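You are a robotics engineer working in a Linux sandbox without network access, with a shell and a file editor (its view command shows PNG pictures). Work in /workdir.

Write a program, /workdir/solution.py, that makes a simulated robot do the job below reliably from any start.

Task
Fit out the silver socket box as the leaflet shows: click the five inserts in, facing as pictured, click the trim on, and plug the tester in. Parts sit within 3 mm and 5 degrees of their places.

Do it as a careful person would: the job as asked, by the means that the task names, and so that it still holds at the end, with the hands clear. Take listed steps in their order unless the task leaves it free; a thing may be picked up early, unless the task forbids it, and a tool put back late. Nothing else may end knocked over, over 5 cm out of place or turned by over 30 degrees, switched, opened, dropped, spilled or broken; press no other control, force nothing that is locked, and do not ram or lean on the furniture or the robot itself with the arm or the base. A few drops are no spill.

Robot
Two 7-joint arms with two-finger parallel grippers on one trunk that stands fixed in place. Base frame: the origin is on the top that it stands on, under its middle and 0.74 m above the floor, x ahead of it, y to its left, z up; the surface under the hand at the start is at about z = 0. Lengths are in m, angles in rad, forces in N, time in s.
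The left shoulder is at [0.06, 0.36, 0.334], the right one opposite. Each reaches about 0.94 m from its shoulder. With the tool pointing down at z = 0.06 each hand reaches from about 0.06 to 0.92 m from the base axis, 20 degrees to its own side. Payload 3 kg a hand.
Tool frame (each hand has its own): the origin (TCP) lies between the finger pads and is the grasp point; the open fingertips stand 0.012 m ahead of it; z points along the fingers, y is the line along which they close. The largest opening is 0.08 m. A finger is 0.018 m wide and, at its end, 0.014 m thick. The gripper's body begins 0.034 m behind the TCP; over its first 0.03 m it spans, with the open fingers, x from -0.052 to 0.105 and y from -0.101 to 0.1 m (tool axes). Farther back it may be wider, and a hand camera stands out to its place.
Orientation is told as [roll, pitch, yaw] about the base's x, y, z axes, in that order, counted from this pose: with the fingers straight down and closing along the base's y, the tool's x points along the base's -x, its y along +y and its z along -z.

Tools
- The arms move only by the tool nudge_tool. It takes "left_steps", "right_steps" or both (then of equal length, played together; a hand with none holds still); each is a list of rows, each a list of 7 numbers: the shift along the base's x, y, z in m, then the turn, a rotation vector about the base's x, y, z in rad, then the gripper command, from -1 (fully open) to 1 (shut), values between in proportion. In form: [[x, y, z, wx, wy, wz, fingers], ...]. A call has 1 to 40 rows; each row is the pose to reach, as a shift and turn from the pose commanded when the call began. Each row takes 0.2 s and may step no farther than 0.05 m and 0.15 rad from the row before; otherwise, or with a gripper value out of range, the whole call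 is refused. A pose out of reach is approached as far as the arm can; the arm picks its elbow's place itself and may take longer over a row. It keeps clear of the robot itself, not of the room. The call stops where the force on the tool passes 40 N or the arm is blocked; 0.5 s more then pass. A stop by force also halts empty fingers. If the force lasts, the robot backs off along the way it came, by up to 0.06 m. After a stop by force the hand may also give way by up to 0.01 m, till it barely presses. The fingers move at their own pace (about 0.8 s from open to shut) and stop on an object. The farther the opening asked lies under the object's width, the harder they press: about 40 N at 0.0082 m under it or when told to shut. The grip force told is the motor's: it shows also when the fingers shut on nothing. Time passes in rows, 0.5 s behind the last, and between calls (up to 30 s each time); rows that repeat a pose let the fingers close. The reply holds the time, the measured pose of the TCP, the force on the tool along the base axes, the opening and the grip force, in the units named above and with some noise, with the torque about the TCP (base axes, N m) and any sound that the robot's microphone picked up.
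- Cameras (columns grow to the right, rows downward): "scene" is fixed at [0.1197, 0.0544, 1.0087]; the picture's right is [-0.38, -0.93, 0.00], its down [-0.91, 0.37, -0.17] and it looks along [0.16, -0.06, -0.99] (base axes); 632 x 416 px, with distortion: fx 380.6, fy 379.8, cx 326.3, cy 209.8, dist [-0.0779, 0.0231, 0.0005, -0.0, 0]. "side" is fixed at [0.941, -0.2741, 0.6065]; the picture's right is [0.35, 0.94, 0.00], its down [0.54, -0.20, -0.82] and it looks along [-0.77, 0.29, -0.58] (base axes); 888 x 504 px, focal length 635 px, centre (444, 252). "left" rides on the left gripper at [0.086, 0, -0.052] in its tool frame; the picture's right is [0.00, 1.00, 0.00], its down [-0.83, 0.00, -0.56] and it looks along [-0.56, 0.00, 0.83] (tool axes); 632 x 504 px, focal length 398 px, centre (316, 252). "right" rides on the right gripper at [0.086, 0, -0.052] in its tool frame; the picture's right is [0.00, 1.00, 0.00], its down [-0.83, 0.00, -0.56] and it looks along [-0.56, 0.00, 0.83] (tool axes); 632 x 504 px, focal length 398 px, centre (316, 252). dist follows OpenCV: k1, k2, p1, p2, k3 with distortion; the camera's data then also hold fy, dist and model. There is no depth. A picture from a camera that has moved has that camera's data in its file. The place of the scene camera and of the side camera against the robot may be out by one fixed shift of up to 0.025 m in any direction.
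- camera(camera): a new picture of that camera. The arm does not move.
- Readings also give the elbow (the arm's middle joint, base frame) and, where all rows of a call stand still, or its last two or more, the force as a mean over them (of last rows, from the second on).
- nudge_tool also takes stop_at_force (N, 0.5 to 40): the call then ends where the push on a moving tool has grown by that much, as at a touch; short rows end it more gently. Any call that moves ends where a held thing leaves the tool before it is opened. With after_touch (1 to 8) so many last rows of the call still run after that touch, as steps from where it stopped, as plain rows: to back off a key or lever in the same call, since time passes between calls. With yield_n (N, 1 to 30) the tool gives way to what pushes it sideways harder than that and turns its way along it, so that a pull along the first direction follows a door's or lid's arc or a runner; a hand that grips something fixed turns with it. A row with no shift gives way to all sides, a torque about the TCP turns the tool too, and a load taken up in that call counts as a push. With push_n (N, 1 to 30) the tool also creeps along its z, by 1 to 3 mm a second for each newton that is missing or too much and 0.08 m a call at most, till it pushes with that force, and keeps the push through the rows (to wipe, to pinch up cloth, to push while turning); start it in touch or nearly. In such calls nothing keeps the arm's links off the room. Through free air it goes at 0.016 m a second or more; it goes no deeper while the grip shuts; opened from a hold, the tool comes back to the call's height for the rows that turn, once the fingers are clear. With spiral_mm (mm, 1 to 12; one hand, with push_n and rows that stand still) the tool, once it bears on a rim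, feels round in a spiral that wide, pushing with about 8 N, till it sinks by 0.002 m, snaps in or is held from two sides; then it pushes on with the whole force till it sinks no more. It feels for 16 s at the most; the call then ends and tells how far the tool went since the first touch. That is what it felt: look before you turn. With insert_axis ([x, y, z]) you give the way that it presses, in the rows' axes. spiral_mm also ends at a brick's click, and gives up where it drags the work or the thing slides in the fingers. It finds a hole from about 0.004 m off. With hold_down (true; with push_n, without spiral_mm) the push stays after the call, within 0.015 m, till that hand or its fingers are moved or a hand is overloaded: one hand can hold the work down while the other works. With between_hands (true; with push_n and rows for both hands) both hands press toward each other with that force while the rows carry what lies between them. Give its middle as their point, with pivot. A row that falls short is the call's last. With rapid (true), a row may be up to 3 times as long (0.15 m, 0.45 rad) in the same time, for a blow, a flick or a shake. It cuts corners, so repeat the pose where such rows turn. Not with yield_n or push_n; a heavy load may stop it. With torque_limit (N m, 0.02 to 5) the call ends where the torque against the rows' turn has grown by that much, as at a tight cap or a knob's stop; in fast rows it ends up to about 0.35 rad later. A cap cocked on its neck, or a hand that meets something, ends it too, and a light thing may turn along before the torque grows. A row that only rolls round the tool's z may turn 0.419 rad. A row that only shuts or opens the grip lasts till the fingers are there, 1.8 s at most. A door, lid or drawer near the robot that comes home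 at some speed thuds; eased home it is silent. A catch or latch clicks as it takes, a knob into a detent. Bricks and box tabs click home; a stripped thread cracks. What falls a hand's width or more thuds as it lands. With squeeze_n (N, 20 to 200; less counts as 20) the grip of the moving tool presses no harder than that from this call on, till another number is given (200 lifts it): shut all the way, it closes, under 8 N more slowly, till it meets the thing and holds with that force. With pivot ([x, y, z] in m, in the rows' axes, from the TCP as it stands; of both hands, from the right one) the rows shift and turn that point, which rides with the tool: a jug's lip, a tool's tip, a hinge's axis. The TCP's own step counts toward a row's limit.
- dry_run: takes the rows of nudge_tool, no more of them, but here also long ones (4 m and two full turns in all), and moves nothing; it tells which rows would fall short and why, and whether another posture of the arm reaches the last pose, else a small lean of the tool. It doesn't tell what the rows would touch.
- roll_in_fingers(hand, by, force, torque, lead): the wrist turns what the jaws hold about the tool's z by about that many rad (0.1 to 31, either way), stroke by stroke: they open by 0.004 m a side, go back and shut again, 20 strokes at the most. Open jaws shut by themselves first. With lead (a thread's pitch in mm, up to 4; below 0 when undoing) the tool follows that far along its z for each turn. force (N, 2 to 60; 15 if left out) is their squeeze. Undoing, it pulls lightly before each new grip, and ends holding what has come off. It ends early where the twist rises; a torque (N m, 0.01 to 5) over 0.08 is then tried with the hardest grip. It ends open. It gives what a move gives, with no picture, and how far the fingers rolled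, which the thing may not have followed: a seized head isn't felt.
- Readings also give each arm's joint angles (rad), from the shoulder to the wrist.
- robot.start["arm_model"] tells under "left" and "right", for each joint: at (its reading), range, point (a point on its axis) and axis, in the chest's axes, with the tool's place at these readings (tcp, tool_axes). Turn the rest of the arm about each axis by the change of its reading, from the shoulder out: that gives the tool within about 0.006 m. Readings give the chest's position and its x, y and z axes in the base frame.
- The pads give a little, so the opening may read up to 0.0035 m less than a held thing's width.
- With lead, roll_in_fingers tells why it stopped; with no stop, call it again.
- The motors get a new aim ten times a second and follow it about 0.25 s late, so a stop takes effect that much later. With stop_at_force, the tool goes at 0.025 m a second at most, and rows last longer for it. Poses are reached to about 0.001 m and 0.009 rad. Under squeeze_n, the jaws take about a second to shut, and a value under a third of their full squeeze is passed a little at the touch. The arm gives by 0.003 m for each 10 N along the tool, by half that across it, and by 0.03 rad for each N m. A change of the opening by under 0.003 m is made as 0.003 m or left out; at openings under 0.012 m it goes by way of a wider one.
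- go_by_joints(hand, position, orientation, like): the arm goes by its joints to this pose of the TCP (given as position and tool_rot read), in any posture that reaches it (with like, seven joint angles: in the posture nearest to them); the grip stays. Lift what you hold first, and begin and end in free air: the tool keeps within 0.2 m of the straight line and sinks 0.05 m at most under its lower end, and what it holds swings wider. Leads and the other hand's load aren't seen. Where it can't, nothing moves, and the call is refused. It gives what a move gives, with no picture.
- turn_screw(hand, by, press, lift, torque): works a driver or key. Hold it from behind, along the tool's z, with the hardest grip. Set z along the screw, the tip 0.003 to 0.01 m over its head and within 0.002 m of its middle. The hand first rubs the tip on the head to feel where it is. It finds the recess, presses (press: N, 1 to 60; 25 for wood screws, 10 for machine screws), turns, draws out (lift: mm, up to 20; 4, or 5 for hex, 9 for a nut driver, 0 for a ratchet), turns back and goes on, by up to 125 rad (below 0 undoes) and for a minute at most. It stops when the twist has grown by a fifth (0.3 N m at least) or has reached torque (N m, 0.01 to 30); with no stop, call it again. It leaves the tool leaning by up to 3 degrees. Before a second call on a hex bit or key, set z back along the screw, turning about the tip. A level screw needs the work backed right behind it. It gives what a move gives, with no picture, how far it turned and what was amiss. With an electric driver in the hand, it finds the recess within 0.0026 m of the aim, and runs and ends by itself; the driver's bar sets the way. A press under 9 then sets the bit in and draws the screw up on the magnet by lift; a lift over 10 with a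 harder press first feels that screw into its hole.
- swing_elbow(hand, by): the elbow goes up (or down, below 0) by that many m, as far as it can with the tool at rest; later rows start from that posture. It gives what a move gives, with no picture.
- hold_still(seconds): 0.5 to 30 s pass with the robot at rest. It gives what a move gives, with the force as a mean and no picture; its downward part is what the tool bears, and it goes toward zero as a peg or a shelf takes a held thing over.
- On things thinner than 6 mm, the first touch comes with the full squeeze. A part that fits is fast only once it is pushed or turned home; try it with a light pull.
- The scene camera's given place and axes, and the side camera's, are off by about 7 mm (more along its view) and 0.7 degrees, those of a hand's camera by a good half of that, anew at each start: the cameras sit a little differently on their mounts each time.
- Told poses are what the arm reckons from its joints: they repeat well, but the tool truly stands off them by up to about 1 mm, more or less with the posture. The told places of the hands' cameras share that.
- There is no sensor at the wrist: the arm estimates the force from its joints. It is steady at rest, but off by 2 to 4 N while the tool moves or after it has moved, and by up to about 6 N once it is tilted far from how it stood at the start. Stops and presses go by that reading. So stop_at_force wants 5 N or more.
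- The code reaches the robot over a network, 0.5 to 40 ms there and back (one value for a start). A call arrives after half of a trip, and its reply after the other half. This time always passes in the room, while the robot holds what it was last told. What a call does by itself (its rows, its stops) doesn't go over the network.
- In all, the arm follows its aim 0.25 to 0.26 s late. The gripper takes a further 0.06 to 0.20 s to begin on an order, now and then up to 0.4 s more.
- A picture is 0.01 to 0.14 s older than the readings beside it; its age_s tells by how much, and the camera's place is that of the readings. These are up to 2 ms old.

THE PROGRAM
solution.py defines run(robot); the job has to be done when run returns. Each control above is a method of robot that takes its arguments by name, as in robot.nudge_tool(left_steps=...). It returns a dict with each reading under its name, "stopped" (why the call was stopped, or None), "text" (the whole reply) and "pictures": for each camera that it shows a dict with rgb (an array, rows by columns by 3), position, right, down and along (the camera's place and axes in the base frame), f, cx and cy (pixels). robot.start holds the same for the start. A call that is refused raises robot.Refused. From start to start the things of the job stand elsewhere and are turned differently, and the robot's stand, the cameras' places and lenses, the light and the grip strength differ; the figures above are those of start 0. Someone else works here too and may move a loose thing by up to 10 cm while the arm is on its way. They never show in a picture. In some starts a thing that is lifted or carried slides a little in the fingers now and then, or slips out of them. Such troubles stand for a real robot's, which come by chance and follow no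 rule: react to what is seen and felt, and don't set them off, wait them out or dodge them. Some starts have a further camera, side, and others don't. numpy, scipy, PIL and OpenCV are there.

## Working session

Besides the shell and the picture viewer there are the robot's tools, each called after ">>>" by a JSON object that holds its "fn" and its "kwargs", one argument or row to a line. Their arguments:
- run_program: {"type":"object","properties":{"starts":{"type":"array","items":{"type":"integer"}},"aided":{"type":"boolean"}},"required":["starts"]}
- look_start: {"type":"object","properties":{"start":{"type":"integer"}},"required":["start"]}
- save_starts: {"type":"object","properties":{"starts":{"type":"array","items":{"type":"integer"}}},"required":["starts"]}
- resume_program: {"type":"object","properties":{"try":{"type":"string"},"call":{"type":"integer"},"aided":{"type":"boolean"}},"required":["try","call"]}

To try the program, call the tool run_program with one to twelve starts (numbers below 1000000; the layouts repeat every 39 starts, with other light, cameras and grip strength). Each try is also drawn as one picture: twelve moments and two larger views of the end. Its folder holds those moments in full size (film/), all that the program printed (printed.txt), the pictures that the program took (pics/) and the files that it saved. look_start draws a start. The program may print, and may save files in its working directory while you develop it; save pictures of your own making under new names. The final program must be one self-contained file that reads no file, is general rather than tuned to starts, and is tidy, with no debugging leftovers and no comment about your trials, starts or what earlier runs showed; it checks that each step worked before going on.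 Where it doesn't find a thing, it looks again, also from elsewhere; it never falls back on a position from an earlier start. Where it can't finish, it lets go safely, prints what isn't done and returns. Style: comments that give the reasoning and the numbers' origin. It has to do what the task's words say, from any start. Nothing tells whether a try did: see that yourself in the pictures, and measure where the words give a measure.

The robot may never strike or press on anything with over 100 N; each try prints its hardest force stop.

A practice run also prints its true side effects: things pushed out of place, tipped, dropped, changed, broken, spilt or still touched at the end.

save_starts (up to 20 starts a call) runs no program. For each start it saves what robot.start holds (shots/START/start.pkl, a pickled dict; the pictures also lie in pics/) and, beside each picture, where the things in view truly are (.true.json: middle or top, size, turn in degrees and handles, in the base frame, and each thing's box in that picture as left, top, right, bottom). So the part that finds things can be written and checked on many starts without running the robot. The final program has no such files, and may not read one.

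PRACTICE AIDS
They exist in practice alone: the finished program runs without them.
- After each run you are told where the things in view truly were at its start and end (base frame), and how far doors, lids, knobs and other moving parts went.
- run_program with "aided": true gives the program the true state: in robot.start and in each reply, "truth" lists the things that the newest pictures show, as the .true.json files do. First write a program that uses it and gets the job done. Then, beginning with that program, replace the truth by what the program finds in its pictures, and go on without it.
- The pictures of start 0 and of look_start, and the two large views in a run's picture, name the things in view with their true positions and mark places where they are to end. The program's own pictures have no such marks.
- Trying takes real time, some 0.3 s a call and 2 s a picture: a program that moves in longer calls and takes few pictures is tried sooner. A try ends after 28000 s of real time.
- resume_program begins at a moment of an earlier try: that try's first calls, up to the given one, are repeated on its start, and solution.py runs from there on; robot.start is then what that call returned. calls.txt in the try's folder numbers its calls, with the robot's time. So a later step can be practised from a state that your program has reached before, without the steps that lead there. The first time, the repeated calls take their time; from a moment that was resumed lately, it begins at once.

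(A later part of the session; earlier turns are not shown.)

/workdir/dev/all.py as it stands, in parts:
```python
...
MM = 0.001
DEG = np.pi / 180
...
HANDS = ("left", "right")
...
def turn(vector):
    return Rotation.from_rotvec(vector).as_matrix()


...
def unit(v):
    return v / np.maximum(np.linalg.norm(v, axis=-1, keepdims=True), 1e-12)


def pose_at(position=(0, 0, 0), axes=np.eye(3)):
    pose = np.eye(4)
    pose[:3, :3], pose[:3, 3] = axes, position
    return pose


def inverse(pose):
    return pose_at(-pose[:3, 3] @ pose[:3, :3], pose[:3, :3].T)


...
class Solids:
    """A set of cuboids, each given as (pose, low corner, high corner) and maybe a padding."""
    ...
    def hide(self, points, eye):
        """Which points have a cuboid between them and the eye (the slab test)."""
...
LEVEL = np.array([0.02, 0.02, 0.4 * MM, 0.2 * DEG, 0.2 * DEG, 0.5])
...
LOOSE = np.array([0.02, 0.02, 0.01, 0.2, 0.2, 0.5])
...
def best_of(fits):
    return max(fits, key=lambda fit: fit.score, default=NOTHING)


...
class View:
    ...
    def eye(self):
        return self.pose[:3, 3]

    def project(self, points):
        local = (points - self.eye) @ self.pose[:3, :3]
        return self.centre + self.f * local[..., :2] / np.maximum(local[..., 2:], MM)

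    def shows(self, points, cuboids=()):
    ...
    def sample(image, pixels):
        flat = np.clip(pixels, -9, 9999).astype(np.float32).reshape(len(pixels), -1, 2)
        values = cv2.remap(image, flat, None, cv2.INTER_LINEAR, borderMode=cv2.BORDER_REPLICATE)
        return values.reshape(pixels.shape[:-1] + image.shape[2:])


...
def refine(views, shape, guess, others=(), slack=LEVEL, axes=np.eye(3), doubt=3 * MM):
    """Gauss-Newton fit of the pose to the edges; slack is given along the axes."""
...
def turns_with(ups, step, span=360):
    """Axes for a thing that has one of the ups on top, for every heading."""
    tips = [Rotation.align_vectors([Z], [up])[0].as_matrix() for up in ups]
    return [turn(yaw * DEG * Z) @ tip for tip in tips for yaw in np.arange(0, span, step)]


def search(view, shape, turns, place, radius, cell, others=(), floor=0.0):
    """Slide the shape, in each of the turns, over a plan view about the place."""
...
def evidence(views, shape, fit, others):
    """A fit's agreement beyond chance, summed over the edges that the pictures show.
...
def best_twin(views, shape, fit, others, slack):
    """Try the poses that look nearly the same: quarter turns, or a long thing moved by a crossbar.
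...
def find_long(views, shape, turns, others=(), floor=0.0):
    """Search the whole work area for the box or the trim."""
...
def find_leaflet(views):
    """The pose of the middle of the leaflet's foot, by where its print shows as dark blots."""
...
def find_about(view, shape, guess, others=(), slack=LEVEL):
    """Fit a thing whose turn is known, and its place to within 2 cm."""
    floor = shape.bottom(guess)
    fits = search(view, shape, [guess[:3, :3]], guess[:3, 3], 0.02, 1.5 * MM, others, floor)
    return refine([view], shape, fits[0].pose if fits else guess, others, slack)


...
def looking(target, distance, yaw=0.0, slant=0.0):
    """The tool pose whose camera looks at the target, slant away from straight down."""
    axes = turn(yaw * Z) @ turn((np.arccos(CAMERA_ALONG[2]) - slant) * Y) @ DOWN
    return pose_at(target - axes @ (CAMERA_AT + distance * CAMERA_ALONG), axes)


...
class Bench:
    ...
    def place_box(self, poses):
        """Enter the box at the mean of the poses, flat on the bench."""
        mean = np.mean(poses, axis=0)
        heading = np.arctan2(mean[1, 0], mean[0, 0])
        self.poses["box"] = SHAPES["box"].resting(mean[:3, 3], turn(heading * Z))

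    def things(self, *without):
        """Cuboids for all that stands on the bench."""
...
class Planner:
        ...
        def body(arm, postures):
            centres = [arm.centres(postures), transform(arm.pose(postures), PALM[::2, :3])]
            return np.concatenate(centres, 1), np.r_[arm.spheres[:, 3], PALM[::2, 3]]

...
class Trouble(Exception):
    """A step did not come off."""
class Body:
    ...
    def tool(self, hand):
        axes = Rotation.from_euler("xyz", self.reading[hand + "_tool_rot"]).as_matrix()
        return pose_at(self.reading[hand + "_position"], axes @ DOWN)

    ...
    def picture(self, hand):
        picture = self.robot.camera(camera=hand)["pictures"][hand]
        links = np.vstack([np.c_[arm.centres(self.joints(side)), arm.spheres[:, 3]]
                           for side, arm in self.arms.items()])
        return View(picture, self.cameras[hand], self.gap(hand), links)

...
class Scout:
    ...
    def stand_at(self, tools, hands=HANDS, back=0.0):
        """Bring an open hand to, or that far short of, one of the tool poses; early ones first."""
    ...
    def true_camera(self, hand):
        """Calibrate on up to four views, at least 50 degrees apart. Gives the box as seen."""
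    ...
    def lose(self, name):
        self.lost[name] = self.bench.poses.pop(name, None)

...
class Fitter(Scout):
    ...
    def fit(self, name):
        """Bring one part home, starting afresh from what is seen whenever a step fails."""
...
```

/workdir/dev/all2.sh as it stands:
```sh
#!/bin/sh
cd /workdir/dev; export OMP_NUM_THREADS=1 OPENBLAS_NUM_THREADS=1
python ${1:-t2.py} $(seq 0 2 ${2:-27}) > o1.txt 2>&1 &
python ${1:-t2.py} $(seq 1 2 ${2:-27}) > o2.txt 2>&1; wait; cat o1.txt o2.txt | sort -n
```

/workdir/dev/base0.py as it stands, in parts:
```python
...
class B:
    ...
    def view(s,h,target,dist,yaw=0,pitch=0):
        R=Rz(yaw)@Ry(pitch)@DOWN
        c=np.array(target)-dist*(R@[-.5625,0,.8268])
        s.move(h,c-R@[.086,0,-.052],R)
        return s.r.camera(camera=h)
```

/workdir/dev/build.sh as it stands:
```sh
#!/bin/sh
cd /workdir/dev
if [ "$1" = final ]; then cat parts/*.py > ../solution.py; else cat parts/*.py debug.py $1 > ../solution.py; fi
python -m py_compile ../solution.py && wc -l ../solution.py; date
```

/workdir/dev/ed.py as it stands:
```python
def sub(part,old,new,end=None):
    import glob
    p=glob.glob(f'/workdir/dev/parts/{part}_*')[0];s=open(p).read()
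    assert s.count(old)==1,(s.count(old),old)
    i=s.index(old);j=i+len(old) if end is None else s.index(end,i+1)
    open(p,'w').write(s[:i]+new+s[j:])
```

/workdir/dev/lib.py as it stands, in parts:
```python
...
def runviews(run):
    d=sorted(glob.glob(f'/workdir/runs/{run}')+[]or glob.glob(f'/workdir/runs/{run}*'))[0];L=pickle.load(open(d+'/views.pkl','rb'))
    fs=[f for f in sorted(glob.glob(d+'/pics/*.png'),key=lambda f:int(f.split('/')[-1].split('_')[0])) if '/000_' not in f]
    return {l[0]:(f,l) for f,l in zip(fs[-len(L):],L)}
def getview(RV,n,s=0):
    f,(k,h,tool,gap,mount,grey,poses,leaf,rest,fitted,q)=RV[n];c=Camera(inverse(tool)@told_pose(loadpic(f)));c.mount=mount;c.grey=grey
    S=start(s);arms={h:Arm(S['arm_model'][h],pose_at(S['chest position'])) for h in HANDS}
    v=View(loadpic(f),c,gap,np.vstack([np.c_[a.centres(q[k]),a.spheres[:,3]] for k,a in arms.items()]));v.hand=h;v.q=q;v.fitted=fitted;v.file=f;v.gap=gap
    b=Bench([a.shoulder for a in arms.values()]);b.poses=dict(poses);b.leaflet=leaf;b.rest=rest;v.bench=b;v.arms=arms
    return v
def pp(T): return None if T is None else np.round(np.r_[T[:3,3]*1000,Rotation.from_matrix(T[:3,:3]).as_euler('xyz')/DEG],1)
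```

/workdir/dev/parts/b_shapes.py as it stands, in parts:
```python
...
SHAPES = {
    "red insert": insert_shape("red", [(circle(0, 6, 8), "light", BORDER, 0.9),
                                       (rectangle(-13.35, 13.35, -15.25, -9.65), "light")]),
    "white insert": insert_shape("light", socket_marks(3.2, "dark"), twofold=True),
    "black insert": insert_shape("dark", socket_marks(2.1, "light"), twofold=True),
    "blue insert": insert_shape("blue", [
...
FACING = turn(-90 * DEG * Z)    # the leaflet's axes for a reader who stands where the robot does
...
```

View /workdir/v/a.png

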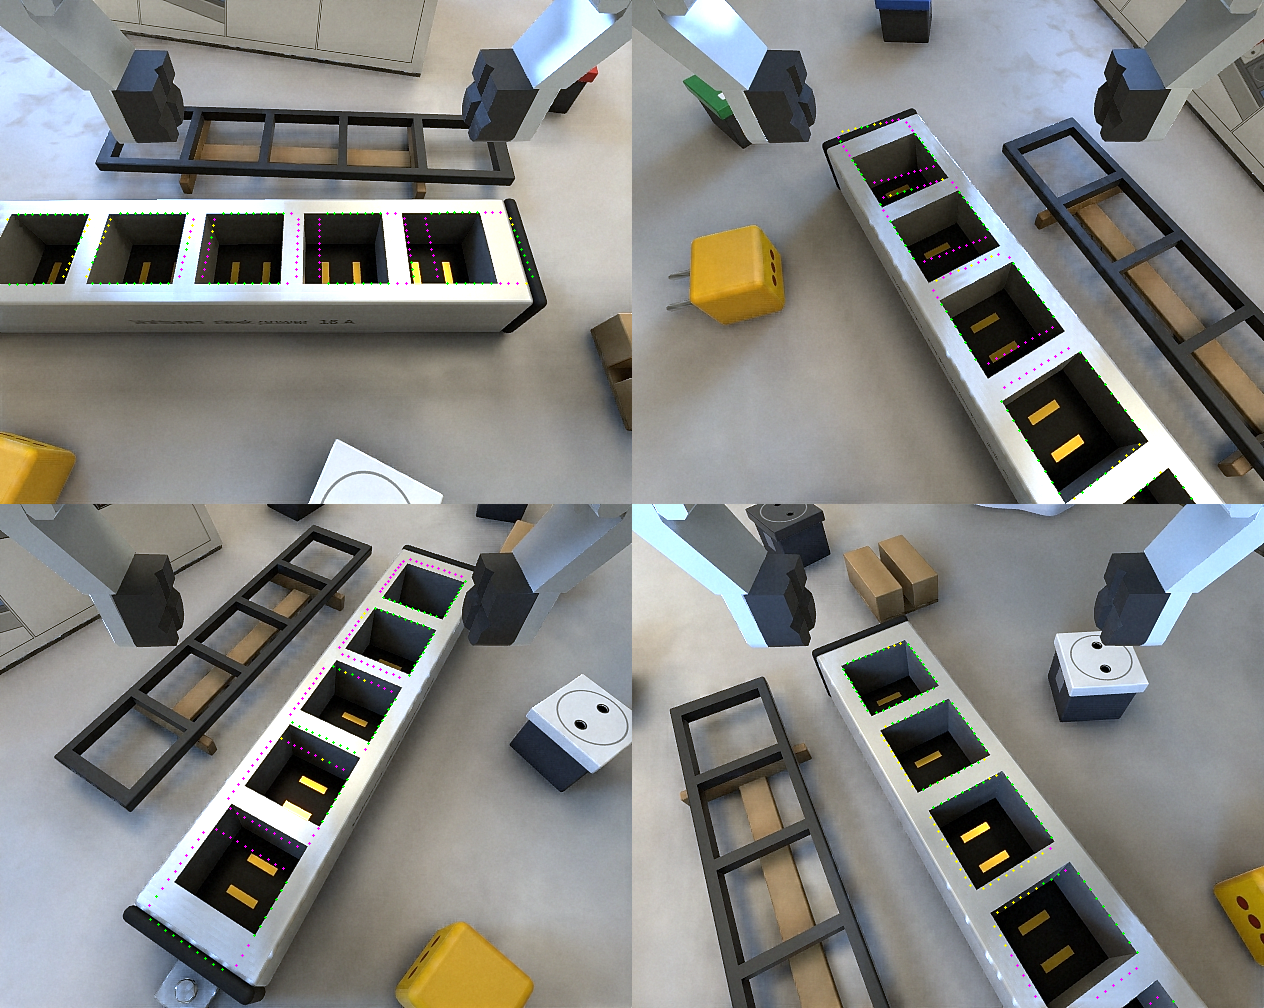

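```bash
cd /workdir/dev; grep -n "find_about" parts/*.py; cat > e.py <<'EOF'
from ed import sub
sub('c','''    def shows(self, points, cuboids=()):''','''    def shows(self, points, cuboids=()):
        """Which of the points are in the picture, and not behind a cuboid, a finger or an arm."""
        pixels, solids = self.project(points), Solids([*self.fingers, *cuboids])
        shown = ((pixels > 4) & (pixels < self.size - 5)).all(-1)
        # A plan view's points are taken in parts, as each is tested against every cuboid.
        for part in np.array_split(np.flatnonzero(shown), shown.sum() // 2000 + 1):
            sights, centres = points[part] - self.eye, self.links[:, :3] - self.eye
            ahead = unit(sights) @ centres.T
            behind_arm = (((centres ** 2).sum(1) - ahead ** 2 < self.links[:, 3] ** 2)
                          & (ahead < np.linalg.norm(sights, axis=1, keepdims=True))).any(1)
            shown[part] = ~behind_arm & ~solids.hide(points[part], self.eye)
        return shown

''',end='    @staticmethod\n    def sample')
sub('c','''        maps[colour, 16] = view.sample(view.likeness[colour], pixels)
    maps[..., ~shown] = 0.3''','''        maps[colour, 16] = view.sample(view.likeness[colour], pixels)
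        maps[colour][:, ~shown] = 0.3''')
sub('c','''def find_about(view''','''''',end='def refit')
sub('c','''def calibrate(views, box):''','''def seeming_box(view, box):
    """Where the box seems to be to a camera that may be out by 2 cm, above all along its view."""
    shape, fits = SHAPES["box"], []
    for floor in MM * np.arange(-24, 25, 6):
        for _, guess in search(view, shape, [box[:3, :3]], box[:3, 3], 0.022, 1.5 * MM, (), floor):
            fits.append(refine([view], shape, guess, (), LOOSE))
    return refine([view], shape, best_of(fits).pose, (), LOOSE).pose


def calibrate(views, box):''')
sub('c','''seen = [find_about(view, shape, box, slack=LOOSE).pose for view in views]''','''seen = [seeming_box(view, box) for view in views]''')
sub('c','''    # A hand camera is out by about 4 mm and 0.4 degrees.''','''    # A hand camera is out by about 4 mm, twice that along its view, and by 0.4 degrees.''')
sub('c','''[4 * MM] * 3, [0.4 * DEG] * 3])''','''4 * MM, 4 * MM, 8 * MM, [0.4 * DEG] * 3])''')
EOF
python e.py; python z2.py; cat > z3.py <<'EOF'
from lib import *
np.set_printoptions(precision=1,suppress=True,linewidth=200)
D=[d.split('/')[2] for d in sorted(glob.glob('../runs/0[34]*/views.pkl'))];D=[d for d in D if d[:3] in('035','036','040')][::-1]
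for s in map(int,sys.argv[1:]):
    if s>=len(D): break
    RV=runviews(D[s]);ks=sorted(RV)[4:12]
    for h in HANDS:
        V=[getview(RV,k) for k in ks if RV[k][1][1]==h and len(RV[k][1][6])==1];late=[RV[k][1][4] for k in RV if RV[k][1][1]==h][-1]
        box=V[0].bench.poses['box']
        for v in V: v.camera=V[0].camera
        w=f'{s} {D[s]} {h} {pp(late)}'
        for m0 in (np.eye(4),late@pose_at((.004,-.005,.02*(-1)**s),turn([.01,.01,0]))):
            V[0].camera.mount=np.eye(4)
            for v in V: v.told=v.told@m0
            f=calibrate(V,box);w+=f' | {f.score:.2f} {pp(inverse(late)@m0@V[0].camera.mount)}'
        print(w,flush=True)
EOF
time timeout 550 sh all2.sh z3.py 32
```

```text
parts/c_vision.py:443:def find_about(view, shape, guess, others=(), slack=LEVEL):
parts/c_vision.py:561:    seen = [find_about(view, shape, box, slack=LOOSE).pose for view in views]
import (80, 80)
views (153, 169)
leaflet 68 (187, 225)
box 114 (189, 244)
trim 101 (190, 244)
tester 14 (191, 244)
black insert 14 (191, 244)
plan red insert 47 (170, 244)
plan tester 54 (183, 244)
fallen 19 (184, 244)
Still running in the background as job /tmp/bash_jobs.1000/d142ed141c2d (pid 12732).
```

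```bash
cd /workdir/dev; pkill -f z3.py; cat o1.txt o2.txt | sort -n
```

```text
0 040_start127 left [-2.2  2.1 -1.7 -0.1  0.3  0. ] | 0.93 [ 0.  0. -0.  0. -0. -0.] | 0.93 [-0.1  0.   0.   0.   0.   0. ]
0 040_start127 right [ 1.1 -1.3  0.9 -0.4 -0.2 -0.2] | 0.91 [ 0. -0.  0. -0. -0. -0.] | 0.91 [-0. -0.  0. -0.  0. -0.]
1 040_start126 left [-2.4  0.9  0.9  0.3  0.4 -0.2] | 0.94 [ 0. -0.  0. -0. -0. -0.] | 0.94 [-0.2  0.1 -0.   0.   0.1  0. ]
1 040_start126 right [ 0.3  2.6  2.2 -0.3  0.1 -0.2] | 0.92 [ 0.  0.  0.  0. -0.  0.] | 0.92 [-0.  0. -0.  0.  0. -0.]
2 040_start125 left [ 2.2  5.4 -9.3  0.1 -0.2  0.1] | 0.95 [ 0.  0. -0.  0. -0. -0.] | 0.95 [-0.   0.1 -0.   0.   0.   0. ]
2 040_start125 right [-1.5 -1.5  2.8 -0.2  0.3 -0.2] | 0.92 [-0. -0.  0. -0.  0.  0.] | 0.92 [-0.1  0.   0.   0.   0.  -0. ]
3 040_start123 left [ 1.  -0.4 -4.8  0.3 -0.   0.1] | 0.94 [ 0.  0. -0.  0. -0.  0.] | 0.94 [-0.1  0.1 -0.   0.   0.   0. ]
3 040_start123 right [-2.1  0.2 -4.3 -0.1 -0.4  0.3] | 0.91 [ 0.  0. -0.  0. -0. -0.] | 0.91 [-0.   0.1 -0.   0.   0.   0. ]
4 040_start122 left [-3.6  1.9 -7.3 -0.3  0.   0.1] | 0.85 [-0.   0.1 -0.1  0.   0.   0. ] | 0.85 [-1.   0.6 -0.1  0.1  0.2 -0.1]
4 040_start122 right [-0.4  0.4 -9.3  0.4 -0.1 -0. ] | 0.88 [ 0. -0. -0. -0. -0. -0.] | 0.88 [-0.1  0.1  0.   0.   0.   0. ]
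5 040_start121 left [ 0.6  0.6 -1.2 -0.  -0.1 -0. ] | 0.92 [ 0.  0. -0. -0. -0. -0.] | 0.92 [-0.  0.  0.  0.  0. -0.]
5 040_start121 right [ 0.3 -0.4  3.6  0.1  0.1 -0.6] | 0.86 [-0. -0.  0. -0.  0.  0.] | 0.86 [-0.   0.1  0.   0.   0.  -0. ]
6 040_start120 left [-1.7 -0.1 -3.7  0.  -0.2  0.5] | 0.94 [ 0.  0. -0.  0. -0. -0.] | 0.94 [-0.  0. -0.  0.  0.  0.]
6 040_start120 right [-1.9  0.1 -5.8 -0.6  0.1  0.4] | 0.84 [-0.  0. -0.  0.  0. -0.] | 0.84 [-0.1 -0.1 -0.  -0.   0.   0. ]
7 040_start118 left [  2.6   0.3 -10.6  -0.1   0.2  -0.2] | 0.93 [ 0.1 -0.  -0.  -0.  -0.   0. ] | 0.93 [-0.  0. -0.  0.  0. -0.]
7 040_start118 right [ 0.5 -3.3 -8.8 -0.2 -0.1 -0.4] | 0.85 [-0.  0. -0.  0.  0. -0.] | 0.85 [-0.1  0.1 -0.   0.   0.  -0. ]
8 040_start117 left [ 1.2 -1.8 -6.9 -1.   0.   0.3] | 0.96 [ 0.2  2.6 -7.7  0.9 -0.   0.1] | 0.96 [ 0.1  2.6 -7.7  0.9  0.   0.1]
8 040_start117 right [ 0.2 -3.1 -1.1 -1.1  0.1  0.2] | 0.89 [-0.  0. -0.  0.  0.  0.] | 0.89 [-0.1 -0.2  0.  -0.1  0.   0. ]
9 036_start7 left [ 3.1 -2.9 -9.7 -0.1 -0.3  0. ] | 0.90 [-0. -0. -0. -0.  0. -0.] | 0.90 [-0.  0. -0.  0.  0. -0.]
9 036_start7 right [ 0.7  0.1  9.2 -0.  -0.2 -0.1] | 0.91 [-0. -0.  0. -0.  0. -0.] | 0.91 [-0.   0.1 -0.   0.   0.  -0. ]
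10 036_start6 left [-3.2 -1.2  0.1  0.3  0.   0.3] | 0.92 [-0. -0.  0. -0.  0.  0.] | 0.92 [-0.1  0.1 -0.   0.   0.   0. ]
10 036_start6 right [-1.4  1.1  2.5  0.3 -0.4 -0.3] | 0.90 [-0. -0.  0. -0.  0.  0.] | 0.90 [-0.   0.1 -0.   0.   0.  -0. ]
11 036_start4 left [-6.1 -1.  -3.  -0.9  0.2 -0.3] | 0.91 [ 0.  0. -0.  0. -0. -0.] | 0.91 [-0.2 -0.2  0.  -0.   0.1 -0. ]
11 036_start4 right [ 6.9  0.2  5.  -0.6 -0.2  0.2] | 0.93 [ 0.  0.  0.  0. -0.  0.] | 0.93 [ 0. -0. -0. -0. -0.  0.]
12 036_start3 left [-4.3 -1.6 -0.8  0.4  0.5 -0. ] | 0.95 [ 0.  0. -0.  0. -0. -0.] | 0.95 [-0.1  0.1  0.   0.   0.   0. ]
12 036_start3 right [-0.3 -4.2 -1.5 -0.3 -0.2 -0.1] | 0.83 [ 0.  0. -0.  0. -0. -0.] | 0.83 [-0. -0.  0. -0.  0. -0.]
13 036_start20 left [-0.3 -4.8 -4.3 -0.2  0.2  0.6] | 0.95 [ 0.  0. -0.  0. -0. -0.] | 0.95 [-0.1  0.  -0.   0.   0.   0. ]
13 036_start20 right [-1.4 -0.9 -0.  -0.1  0.4  0.1] | 0.88 [ 0.  0. -0.  0. -0.  0.] | 0.88 [-0.1  0.1 -0.   0.   0.   0. ]
14 036_start2 left [-0.4  4.2 -3.2 -0.1  0.4  0. ] | 0.91 [ 0.  0. -0.  0. -0. -0.] | 0.92 [-0.3  0.1 -0.   0.   0.1 -0. ]
14 036_start2 right [ 1.8 -2.3  2.6 -0.8  0.2  0.3] | 0.90 [ 0. -0.  0. -0. -0.  0.] | 0.90 [-0.1 -0.1  0.  -0.   0.   0. ]
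15 036_start19 left [ 2.4  0.2  7.7 -0.3 -0.1  0.3] | 0.95 [ 0. -0.  0. -0. -0.  0.] | 0.95 [-0. -0.  0.  0.  0.  0.]
15 036_start19 right [ 0.3 -1.4 -8.4 -0.1 -0.  -0.1] | 0.89 [ 0.  0. -0.  0. -0.  0.] | 0.89 [-0.   0.1 -0.   0.   0.  -0. ]
16 036_start17 left [ 2.7 -0.4 -3.   0.   0.2  0.3] | 0.92 [-0.  0. -0.  0.  0. -0.] | 0.92 [-0.1  0.1 -0.   0.   0.   0. ]
16 036_start17 right [-2.  -5.1 -6.8 -0.5 -0.3 -0.2] | 0.89 [-0.  0. -0.  0.  0.  0.] | 0.89 [-0. -0.  0. -0.  0. -0.]
17 036_start14 left [-4.   2.6 -9.3 -0.  -0.4  0.3] | 0.93 [ 0.1 -0.  -0.  -0.  -0.   0. ] | 0.93 [ 0.  0. -0.  0. -0.  0.]
17 036_start14 right [-2.2 -2.7 -6.7 -0.5  0.1 -0.3] | 0.87 [ 0.  0. -0.  0. -0. -0.] | 0.87 [-0.1 -0.  -0.  -0.   0.  -0. ]
18 036_start13 left [-2.1  2.8 -1.  -0.3 -0.1  0.1] | 0.88 [ 0.  0. -0.  0. -0. -0.] | 0.88 [-0.  0.  0.  0.  0.  0.]
18 036_start13 right [-0.4  4.8 -1.  -0.3  0.3 -0.4] | 0.86 [ 0. -0. -0. -0. -0. -0.] | 0.86 [-0.1  0.1  0.   0.   0.  -0. ]
19 036_start1 left [-0.7 -1.1  3.9 -0.3 -0.5  0.2] | 0.94 [-0. -0.  0. -0.  0.  0.] | 0.94 [ 0.  0. -0.  0. -0.  0.]
19 036_start1 right [ 2.4 -1.3 -9.6 -0.4  0.3 -0.1] | 0.88 [ 0.  0. -0.  0. -0. -0.] | 0.88 [-0.1 -0.  -0.  -0.   0.  -0. ]
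20 036_start0 left [-1.6 -2.8  0.3 -0.4  0.2 -0.6] | 0.93 [-0. -0.  0. -0.  0.  0.] | 0.93 [-0.1 -0.   0.  -0.   0.  -0. ]
20 036_start0 right [ 2.8 -2.  -0.9 -0.  -0.2  0. ] | 0.89 [-0. -0. -0. -0.  0. -0.] | 0.89 [-0.   0.1  0.   0.   0.  -0. ]
21 035_start9 left [-1.5  1.7  1.1 -0.3  0.  -0.1] | 0.95 [-0. -0.  0. -0.  0. -0.] | 0.95 [-0.1  0.  -0.   0.   0.  -0. ]
21 035_start9 right [-0.8  0.3  0.8 -0.2 -0.3 -0.2] | 0.92 [-0. -0.  0.  0.  0. -0.] | 0.92 [-0.   0.1 -0.   0.   0.  -0. ]
22 035_start8 left [ 0.6  3.5 -3.4  0.  -0.  -0.3] | 0.93 [ 0.  0. -0.  0. -0.  0.] | 0.93 [-0.   0.1 -0.   0.   0.  -0. ]
22 035_start8 right [ 0.6 -3.9  3.7 -0.1 -0.1 -0.2] | 0.87 [-0. -0.  0. -0. -0.  0.] | 0.87 [-0.  0.  0.  0.  0. -0.]
23 035_start5 left [-0.9 -4.8 -4.7 -0.1  0.1  0.1] | 0.88 [-0.   0.1 -0.   0.   0.   0. ] | 0.88 [-0.7  0.4 -0.2  0.1  0.2 -0.1]
23 035_start5 right [ 0.3 -0.2  2.  -0.3  0.1  0.3] | 0.90 [-0.  0.  0.  0.  0.  0.] | 0.90 [-0.1  0.   0.   0.   0.   0. ]
24 035_start27 left [-3.9 -3.  -4.1  0.3 -0.2  0.3] | 0.95 [ 0.  0. -0.  0. -0. -0.] | 0.95 [-0.   0.1 -0.   0.   0.   0. ]
```

```bash
cd /workdir/dev; cat > e.py <<'EOF'
from ed import sub
sub('g','''        views, box = [], self.bench.poses["box"]
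        for x in 0.04''','''        box = self.bench.poses["box"]
        for distances in ((0.19, 0.26), (0.23, 0.3)):
            views = []
            for x in 0.04 * np.array([1, -1, -1, 1]):
                tools = [looking(box[:3, 3] + x * box[:3, 0], distance, yaw * DEG, 30 * DEG)
                         for distance in distances for yaw in range(0, 360, 20)]
                tools = [t for t in tools if all(t[:3, 1] @ v.tool[:3, 1] < 0.64 for v in views)]
                try:
                    views.append(self.body.picture(self.stand_at(tools, [hand])))
                except Trouble:
                    continue
            if len(views) > 1 and (fit := calibrate(views, box)).score > 0.7:
                return fit.pose
        raise Trouble(f"the {hand} camera could not be trued on the box")

''',end='    def lose(self')
sub('g','''        bench.place_box([self.true_camera(hand) for hand in reversed(HANDS)])
''','''        bench.place_box([self.true_camera(hand) for hand in reversed(HANDS)])
        # With the cameras trued, the same pictures show the leaflet's place more exactly.
        bench.leaflet = find_leaflet(views[1::2]).pose
''')
EOF
python e.py; cat ctx.sh; sh ctx.sh 040_start121 'limit at' 8 4 | cut -c1-190;  sh ctx.sh 040_start120 'TROUBLE' 9 12 | cut -c1-190; sh ctx.sh 040_start123 'TROUBLE' 7 6 | cut -c1-190
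cat > z4.py <<'EOF'
from lib import *
np.set_printoptions(precision=1,suppress=True,linewidth=200)
D=[d.split('/')[2] for d in sorted(glob.glob('../runs/040*/views.pkl'))]
for s in map(int,sys.argv[1:]):
    if s>=len(D): break
    RV=runviews(D[s]);ks=sorted(RV);V=[getview(RV,k) for k in ks[:4]];box=RV[ks[-1]][1][6]['box'];late={RV[k][1][1]:RV[k][1][4] for k in ks};w=f'{s} {D[s]}'
    for dz in (-.02,.02):
        for v in V: v.camera.mount=late[v.hand]@pose_at((0,0,dz))
        f=find_long(V,SHAPES['box'],[turn(y*DEG*Z)@FACING for y in range(-30,31,2)],V[0].bench.things());w+=f' {f.score:.2f} {pp(inverse(box)@f.pose)}'
    print(w,flush=True)
EOF
timeout 400 sh all2.sh z4.py 8
```

```text
#!/bin/sh
# ctx.sh run pattern before after [count]
grep -v ' camera \|true socket box\|true trim rest\|true keypad' /workdir/runs/$1*/log.txt | grep -B$3 -A$4 -m${5:-1} "$2" | sed 's/stopped in row \([0-9]*\) ([a-z]* hand): the force on the tool changed.*tool got/TOUCH r\1/; s/; the commanded pose is now the measured one//; s/  */ /g; s/(0.[0-9]s)//' | cut -c1-170
refit red insert 0.97 [300.4 229.7 32.4 0. 0.1 -90.1] d[ 0.1 0.2 1.4 0.1 -0. -0. ] 
refit red insert 0.54 [300.4 226. 32.6 -0. -0. -89.8] d[ 0.1 -3.5 -4.2 -0. 0. 0.3] 
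find_seated red insert 0.98 [300.4 229.6 32.2 -0. 0. -90. ] d[ 0.1 0.1 1.2 0. 0. -0. ] 
 #52 t121 nudge r [300.1 229.5 121.7] [ -0.2 0.2 -90.1] F [0.4 1.4 0.1] gap 53.0 
 #53 t123 nudge r [300.8 229.4 92.1] [ 0. -0.3 -90.1] F [-0.6 -0.1 0.9] gap 53.0 
 #54 t126 nudge r [300.5 228.8 56.3] [ 0. -0.3 -90.1] F [-0.7 0. 1.5] gap 53.0 
 #55 t127 nudge r [300.4 228.9 56.4] [ 0.4 -0.1 -89.9] F [-0.9 -0.3 1. ] gap 44.2 
 #56 t133 nudge r [300.7 229.2 56.4] [ 0.3 0.1 -90. ] F [-1.3 -1.1 7.9] gap 44.2 TOUCH r27 
 #57 t140 nudge r [300.6 228.9 55. ] [ 0.2 0.1 -90.1] F [-0.5 0.6 1.7] gap 44.2 stopped in row 31 (right hand): the force on the tool passed its limit at 41 N (the readin
 #58 t141 nudge r [300.6 228.9 55. ] [ 0.1 0.1 -90.1] F [-0.7 0.4 1.3] gap 53.3 
 #59 t144 nudge r [300.4 228.9 115. ] [ 0.2 0.1 -90.1] F [ 0.1 0.3 -1.1] gap 53.3 
 #60 t145 go_by r [300.4 232.8 120.3] [ 0.1 4.1 -90.1] F [ 0.6 -0.1 0.1] gap 53.3 dq 0.00
 #61 t146 nudge r [300.3 232.7 120.2] [ 0. 4.1 -90.1] F [ 0.5 -0.1 0.2] gap 79.9 
next_move black insert left take [ 43.4 -187. 38.9 180. 15. 76.6] goal [300.1 -24.9 31. 0. 0. -90.1] slack 0.018000000000000002 open 0.061 
 #91 t195 go_by r [ 370.3 -360.3 438.4] [ 0.1 -0.1 0.1] F [ 0.5 -0.8 -2.9] gap 79.6 dq 0.00
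 #92 t197 go_by l [447.3 95.3 257.7] [ 26.8 2.4 -46. ] F [ 0.4 1.4 -0.2] gap 79.9 dq 0.01
 #93 t199 go_by l [ 48.1 -167.8 111.4] [ 0.5 -14.8 -103.4] F [1.1 1.7 1.7] gap 79.9 dq 0.03
refit black insert 0.88 [ 44.6 -188. 19. -0. 0. -103.3] d[ 1.3 -0.2 0. 0. 0.1 0.1] 
 #95 t201 nudge l [ 48.2 -168. 111.5] [ 0.1 -14.8 -103.4] F [0.3 2.1 1.3] gap 60.8 
 #96 t203 nudge l [ 46.9 -178.2 72.6] [ 0.1 -15.2 -103.4] F [1. 2.3 0.6] gap 60.8 
 #97 t206 nudge l [ 45. -187.8 39.3] [ -0.4 -15.2 -103.2] F [0.7 1.3 0.5] gap 60.8 
find_held black insert 0.18 d[-11.4 0.5 11.9 -0. -0. 0. ] 
TROUBLE it cannot be made out between the fingers
 #99 t209 nudge l [ 48.8 -171.8 96.8] [ -0.4 -14.8 -103.2] F [1.1 1.9 1.1] gap 60.8 
 #100 t212 go_by l [ 87.8 -144.8 182.3] [ -3.2 -17.3 -101.6] F [-0.2 1.3 -0.6] gap 60.8 dq 0.03
 #101 t213 go_by l [124.1 -89.7 218.1] [ -0.3 -15. -103.3] F [1. 0.6 0.3] gap 60.8 dq 0.03
 #102 t215 go_by l [ 104.9 -127.4 235. ] [ 0. -0.7 -135. ] F [ 0.1 2.5 -0.1] gap 60.8 dq 0.01
 #103 t216 nudge l [ 105.4 -127.5 234.7] [ 0. -0.7 -135.1] F [-0.1 2.6 0.4] gap 79.9 
find black insert 0.94 [ 47.8 -124.5 19. 0. -0. 75.8] (1.3s)
refit black insert 0.00 [306.2 -23.1 19. 0. 0. -90.1] d[ 6.1 1.8 -12. 0. 0. 0. ] 
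refit black insert 0.00 [306.1 -77.5 19. 0. 0. -90.1] d[ 6.1 -0.6 -12. 0. 0. 0. ] 
refit black insert 0.00 [ 306.1 -132. 19. 0. 0. -90.1] d[ 6.1 -3. -12. 0. 0. 0. ] 
find_seated black insert 0.00 [300.1 -24.9 31. 0. 0. -90.1] d[0. 0. 0. 0. 0. 0.] 
next_move black insert left take [ 48. -123.8 38.9 180. -15. -104.2] goal [300.1 -24.9 31. 0. 0. 89.9] slack 0.018000000000000002 open 0.061 
 #105 t220 go_by l [189.7 9.3 118. ] [ -15.9 9.4 -136.3] F [0.3 2. 1.6] gap 79.9 dq 0.01
 #31 t77 go_by l [ 257.7 -255.6 113.6] [ 0.1 0. -155.8] F [2.6 2.6 0. ] gap 80.0 dq 0.01
refit stand 0.83 [ 158.1 -227.7 10.2 0.7 -0.3 -110.7] d[-4.7 0. -2.2 -0.5 -0.5 0.1] 
refit tester 0.86 [ 128.2 -172.6 17.8 90. -0. -102.8] d[-2.6 0.1 0.1 -0. 0. 1.3] 
refit red insert 0.96 [ 255.5 -255.1 19. -0. -0.1 -155.7] d[-2.3 0.2 0. -0. 0.1 -0. ] 
 #33 t79 nudge l [ 257.5 -255.4 113.6] [ 0.2 0. -155.7] F [2.5 2.8 0. ] gap 60.8 
 #34 t81 nudge l [ 255.9 -254.7 74.3] [ -0.3 -0.2 -155.7] F [2.2 0.7 1.1] gap 60.8 
 #35 t84 nudge l [ 256.3 -255.6 49.2] [ -0.2 -0.2 -155.6] F [2.1 0.8 4.2] gap 60.8 TOUCH r11 
TROUBLE the fingers did not get round it
 #36 t87 nudge l [ 256.2 -255.4 109.6] [ -0.2 -0.2 -155.7] F [ 1.1 -1.4 0.8] gap 60.8 
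 #37 t90 go_by l [ 278.3 -277.7 250.7] [ -0.1 14.3 134.9] F [-0.3 -0.3 0.2] gap 60.8 dq 0.01
 #38 t91 nudge l [ 278.3 -277.7 250.7] [ -0.1 14.3 134.9] F [-0.2 -0.3 0.2] gap 80.0 
find red insert 0.90 [ 247.9 -314.5 18.9 -0. 0. -157.5] 
refit red insert 0.00 [298.8 96.4 19. 0. 0. -89.9] d[ -1.2 16.7 -12. 0. 0. 0. ] 
refit red insert 0.00 [296.1 42.3 19. 0. 0. -90.5] d[ -3.9 14.6 -12. 0. -0. -0.5] 
0 040_start117 0.74 [ 9.8  4.1  0.3  0.  -0.2  0.3] 0.44 [-16.7   3.7   0.1   0.   -0.1   0.3]
1 040_start118 0.71 [-0.3 -6.  -0.  -0.   0.1 -0. ] 0.40 [-5.4  1.6 -0.1 -0.   0.   0.2]
2 040_start120 0.63 [11.5 -1.2  0.2  0.  -0.1  0. ] 0.45 [-10.4  -3.   -0.2  -0.    0.1  -0.6]
3 040_start121 0.68 [-11.2   1.8   0.2   0.    0.1   0.1] 0.39 [-0.2  0.1 -0.1 -0.   0.   0. ]
4 040_start122 0.68 [-17.   -1.9   0.1  -0.   -0.    0.1] 0.44 [62.2  1.1 -0.1  0.  -0.  -1.3]
5 040_start123 0.70 [11.8  1.   0.1  0.  -0.  -0.1] 0.39 [11.9  2.4 -0.1 -0.  -0.   0.1]
6 040_start125 0.68 [8.9 0.6 0.1 0.  0.  0.2] 0.44 [12.   0.2 -0.3 -0.  -0.   0.1]
7 040_start126 0.68 [11.8  2.5  0.1  0.  -0.   0. ] 0.43 [ 8.4 -0.2 -0.2 -0.  -0.1  0.7]
8 040_start127 0.67 [-2.3 -6.4  0.1  0.   0.1  0.1] 0.51 [-64.6   1.5  -0.1   0.    0.1  -0.4]
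```

```bash
cd /workdir/dev; cat > e.py <<'EOF'
from ed import sub
sub('c','''def find_long(views''','''def find_long(view, shape, turns, others, floor):
    """Search the whole work area for the box or the trim."""
    guesses = search(view, shape, turns, (0.33, 0), 0.33, 3 * MM, others, floor)
    fits = [refine([view], shape, guess, others, doubt=6 * MM)
            for _, guess in sorted(guesses, key=lambda fit: -fit.score)[:3]]
    return best_of(best_twin([view], shape, fit, others, LEVEL) for fit in fits)


def find_box(views, others):
    """To a camera that is not yet trued, the box may seem up to 2 cm nearer or farther."""
    shape, turns = SHAPES["box"], [turn(yaw * DEG * Z) @ FACING for yaw in range(-30, 31, 2)]
    finds = [(view, find_long(view, shape, turns, others, floor))
             for view in views for floor in (-0.012, 0, 0.012)]
    return max(finds, key=lambda pair: evidence(pair[:1], shape, pair[1], others))[1]


''',end='def find_leaflet')
sub('c','''find_long([view], shape, turns_with([Z], 2, 180), others, floor)''','''find_long(view, shape, turns_with([Z], 2, 180), others, floor)''')
sub('c','''find_long([view], shape, turns, others, floor)''','''find_long(view, shape, turns, others, floor)''')
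sub('g','''        turns = [turn(yaw * DEG * Z) @ FACING for yaw in range(-30, 31, 2)]
''','')
sub('g','''find_long(batch, SHAPES["box"], turns, bench.things())''','''find_box(batch, bench.things())''')
EOF
python e.py; sed -i "s/f=find_long(V,.*V\[0\].bench.things());/f=find_box(V,V[0].bench.things());/" z4.py; timeout 560 sh all2.sh z4.py 8
```

```text
0 040_start117 0.91 [ 1.8 -0.6 11.7 -0.   0.1  0.2] 0.61 [  4.5   2.3 -12.4  -0.   -0.2  -0.5]
1 040_start118 0.74 [ 2.5 -6.2 12.2 -0.  -0.  -0. ] 0.65 [ -2.3   0.8 -12.5  -0.    0.2  -0.1]
2 040_start120 0.80 [ 5.1 -1.7 12.3 -0.  -0.3 -0. ] 0.82 [ -0.6   7.1 -12.7  -0.    0.3  -0.1]
3 040_start121 0.81 [-0.5 -7.4 12.3 -0.   0.  -0. ] 0.69 [  0.2   7.7 -12.6  -0.   -0.1  -0. ]
4 040_start122 0.75 [-2.5 -7.6 12.3  0.   0.1 -0.1] 0.68 [ -0.4   8.8 -12.5   0.   -0.1  -0.1]
5 040_start123 0.75 [-1.9 -5.2 12.2 -0.   0.2  0. ] 0.68 [  3.    1.9 -12.6  -0.   -0.4   0.2]
6 040_start125 0.83 [ 2.7  0.2 12.2 -0.  -0.3  0.2] 0.76 [  0.    7.9 -12.7  -0.   -0.2  -0.1]
7 040_start126 0.80 [-2.9 -7.  12.4 -0.   0.3  0. ] 0.82 [  0.2   8.1 -12.7  -0.   -0.3   0. ]
8 040_start127 0.80 [ 0.5 -6.6 12.3 -0.  -0.   0. ] 0.83 [ -1.3   8.7 -12.6  -0.    0.3  -0.1]
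```

```bash
cd /workdir/dev; sh build.sh; awk 'length>100' parts/*.py
```

```text
2247 ../solution.py
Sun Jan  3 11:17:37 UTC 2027
```

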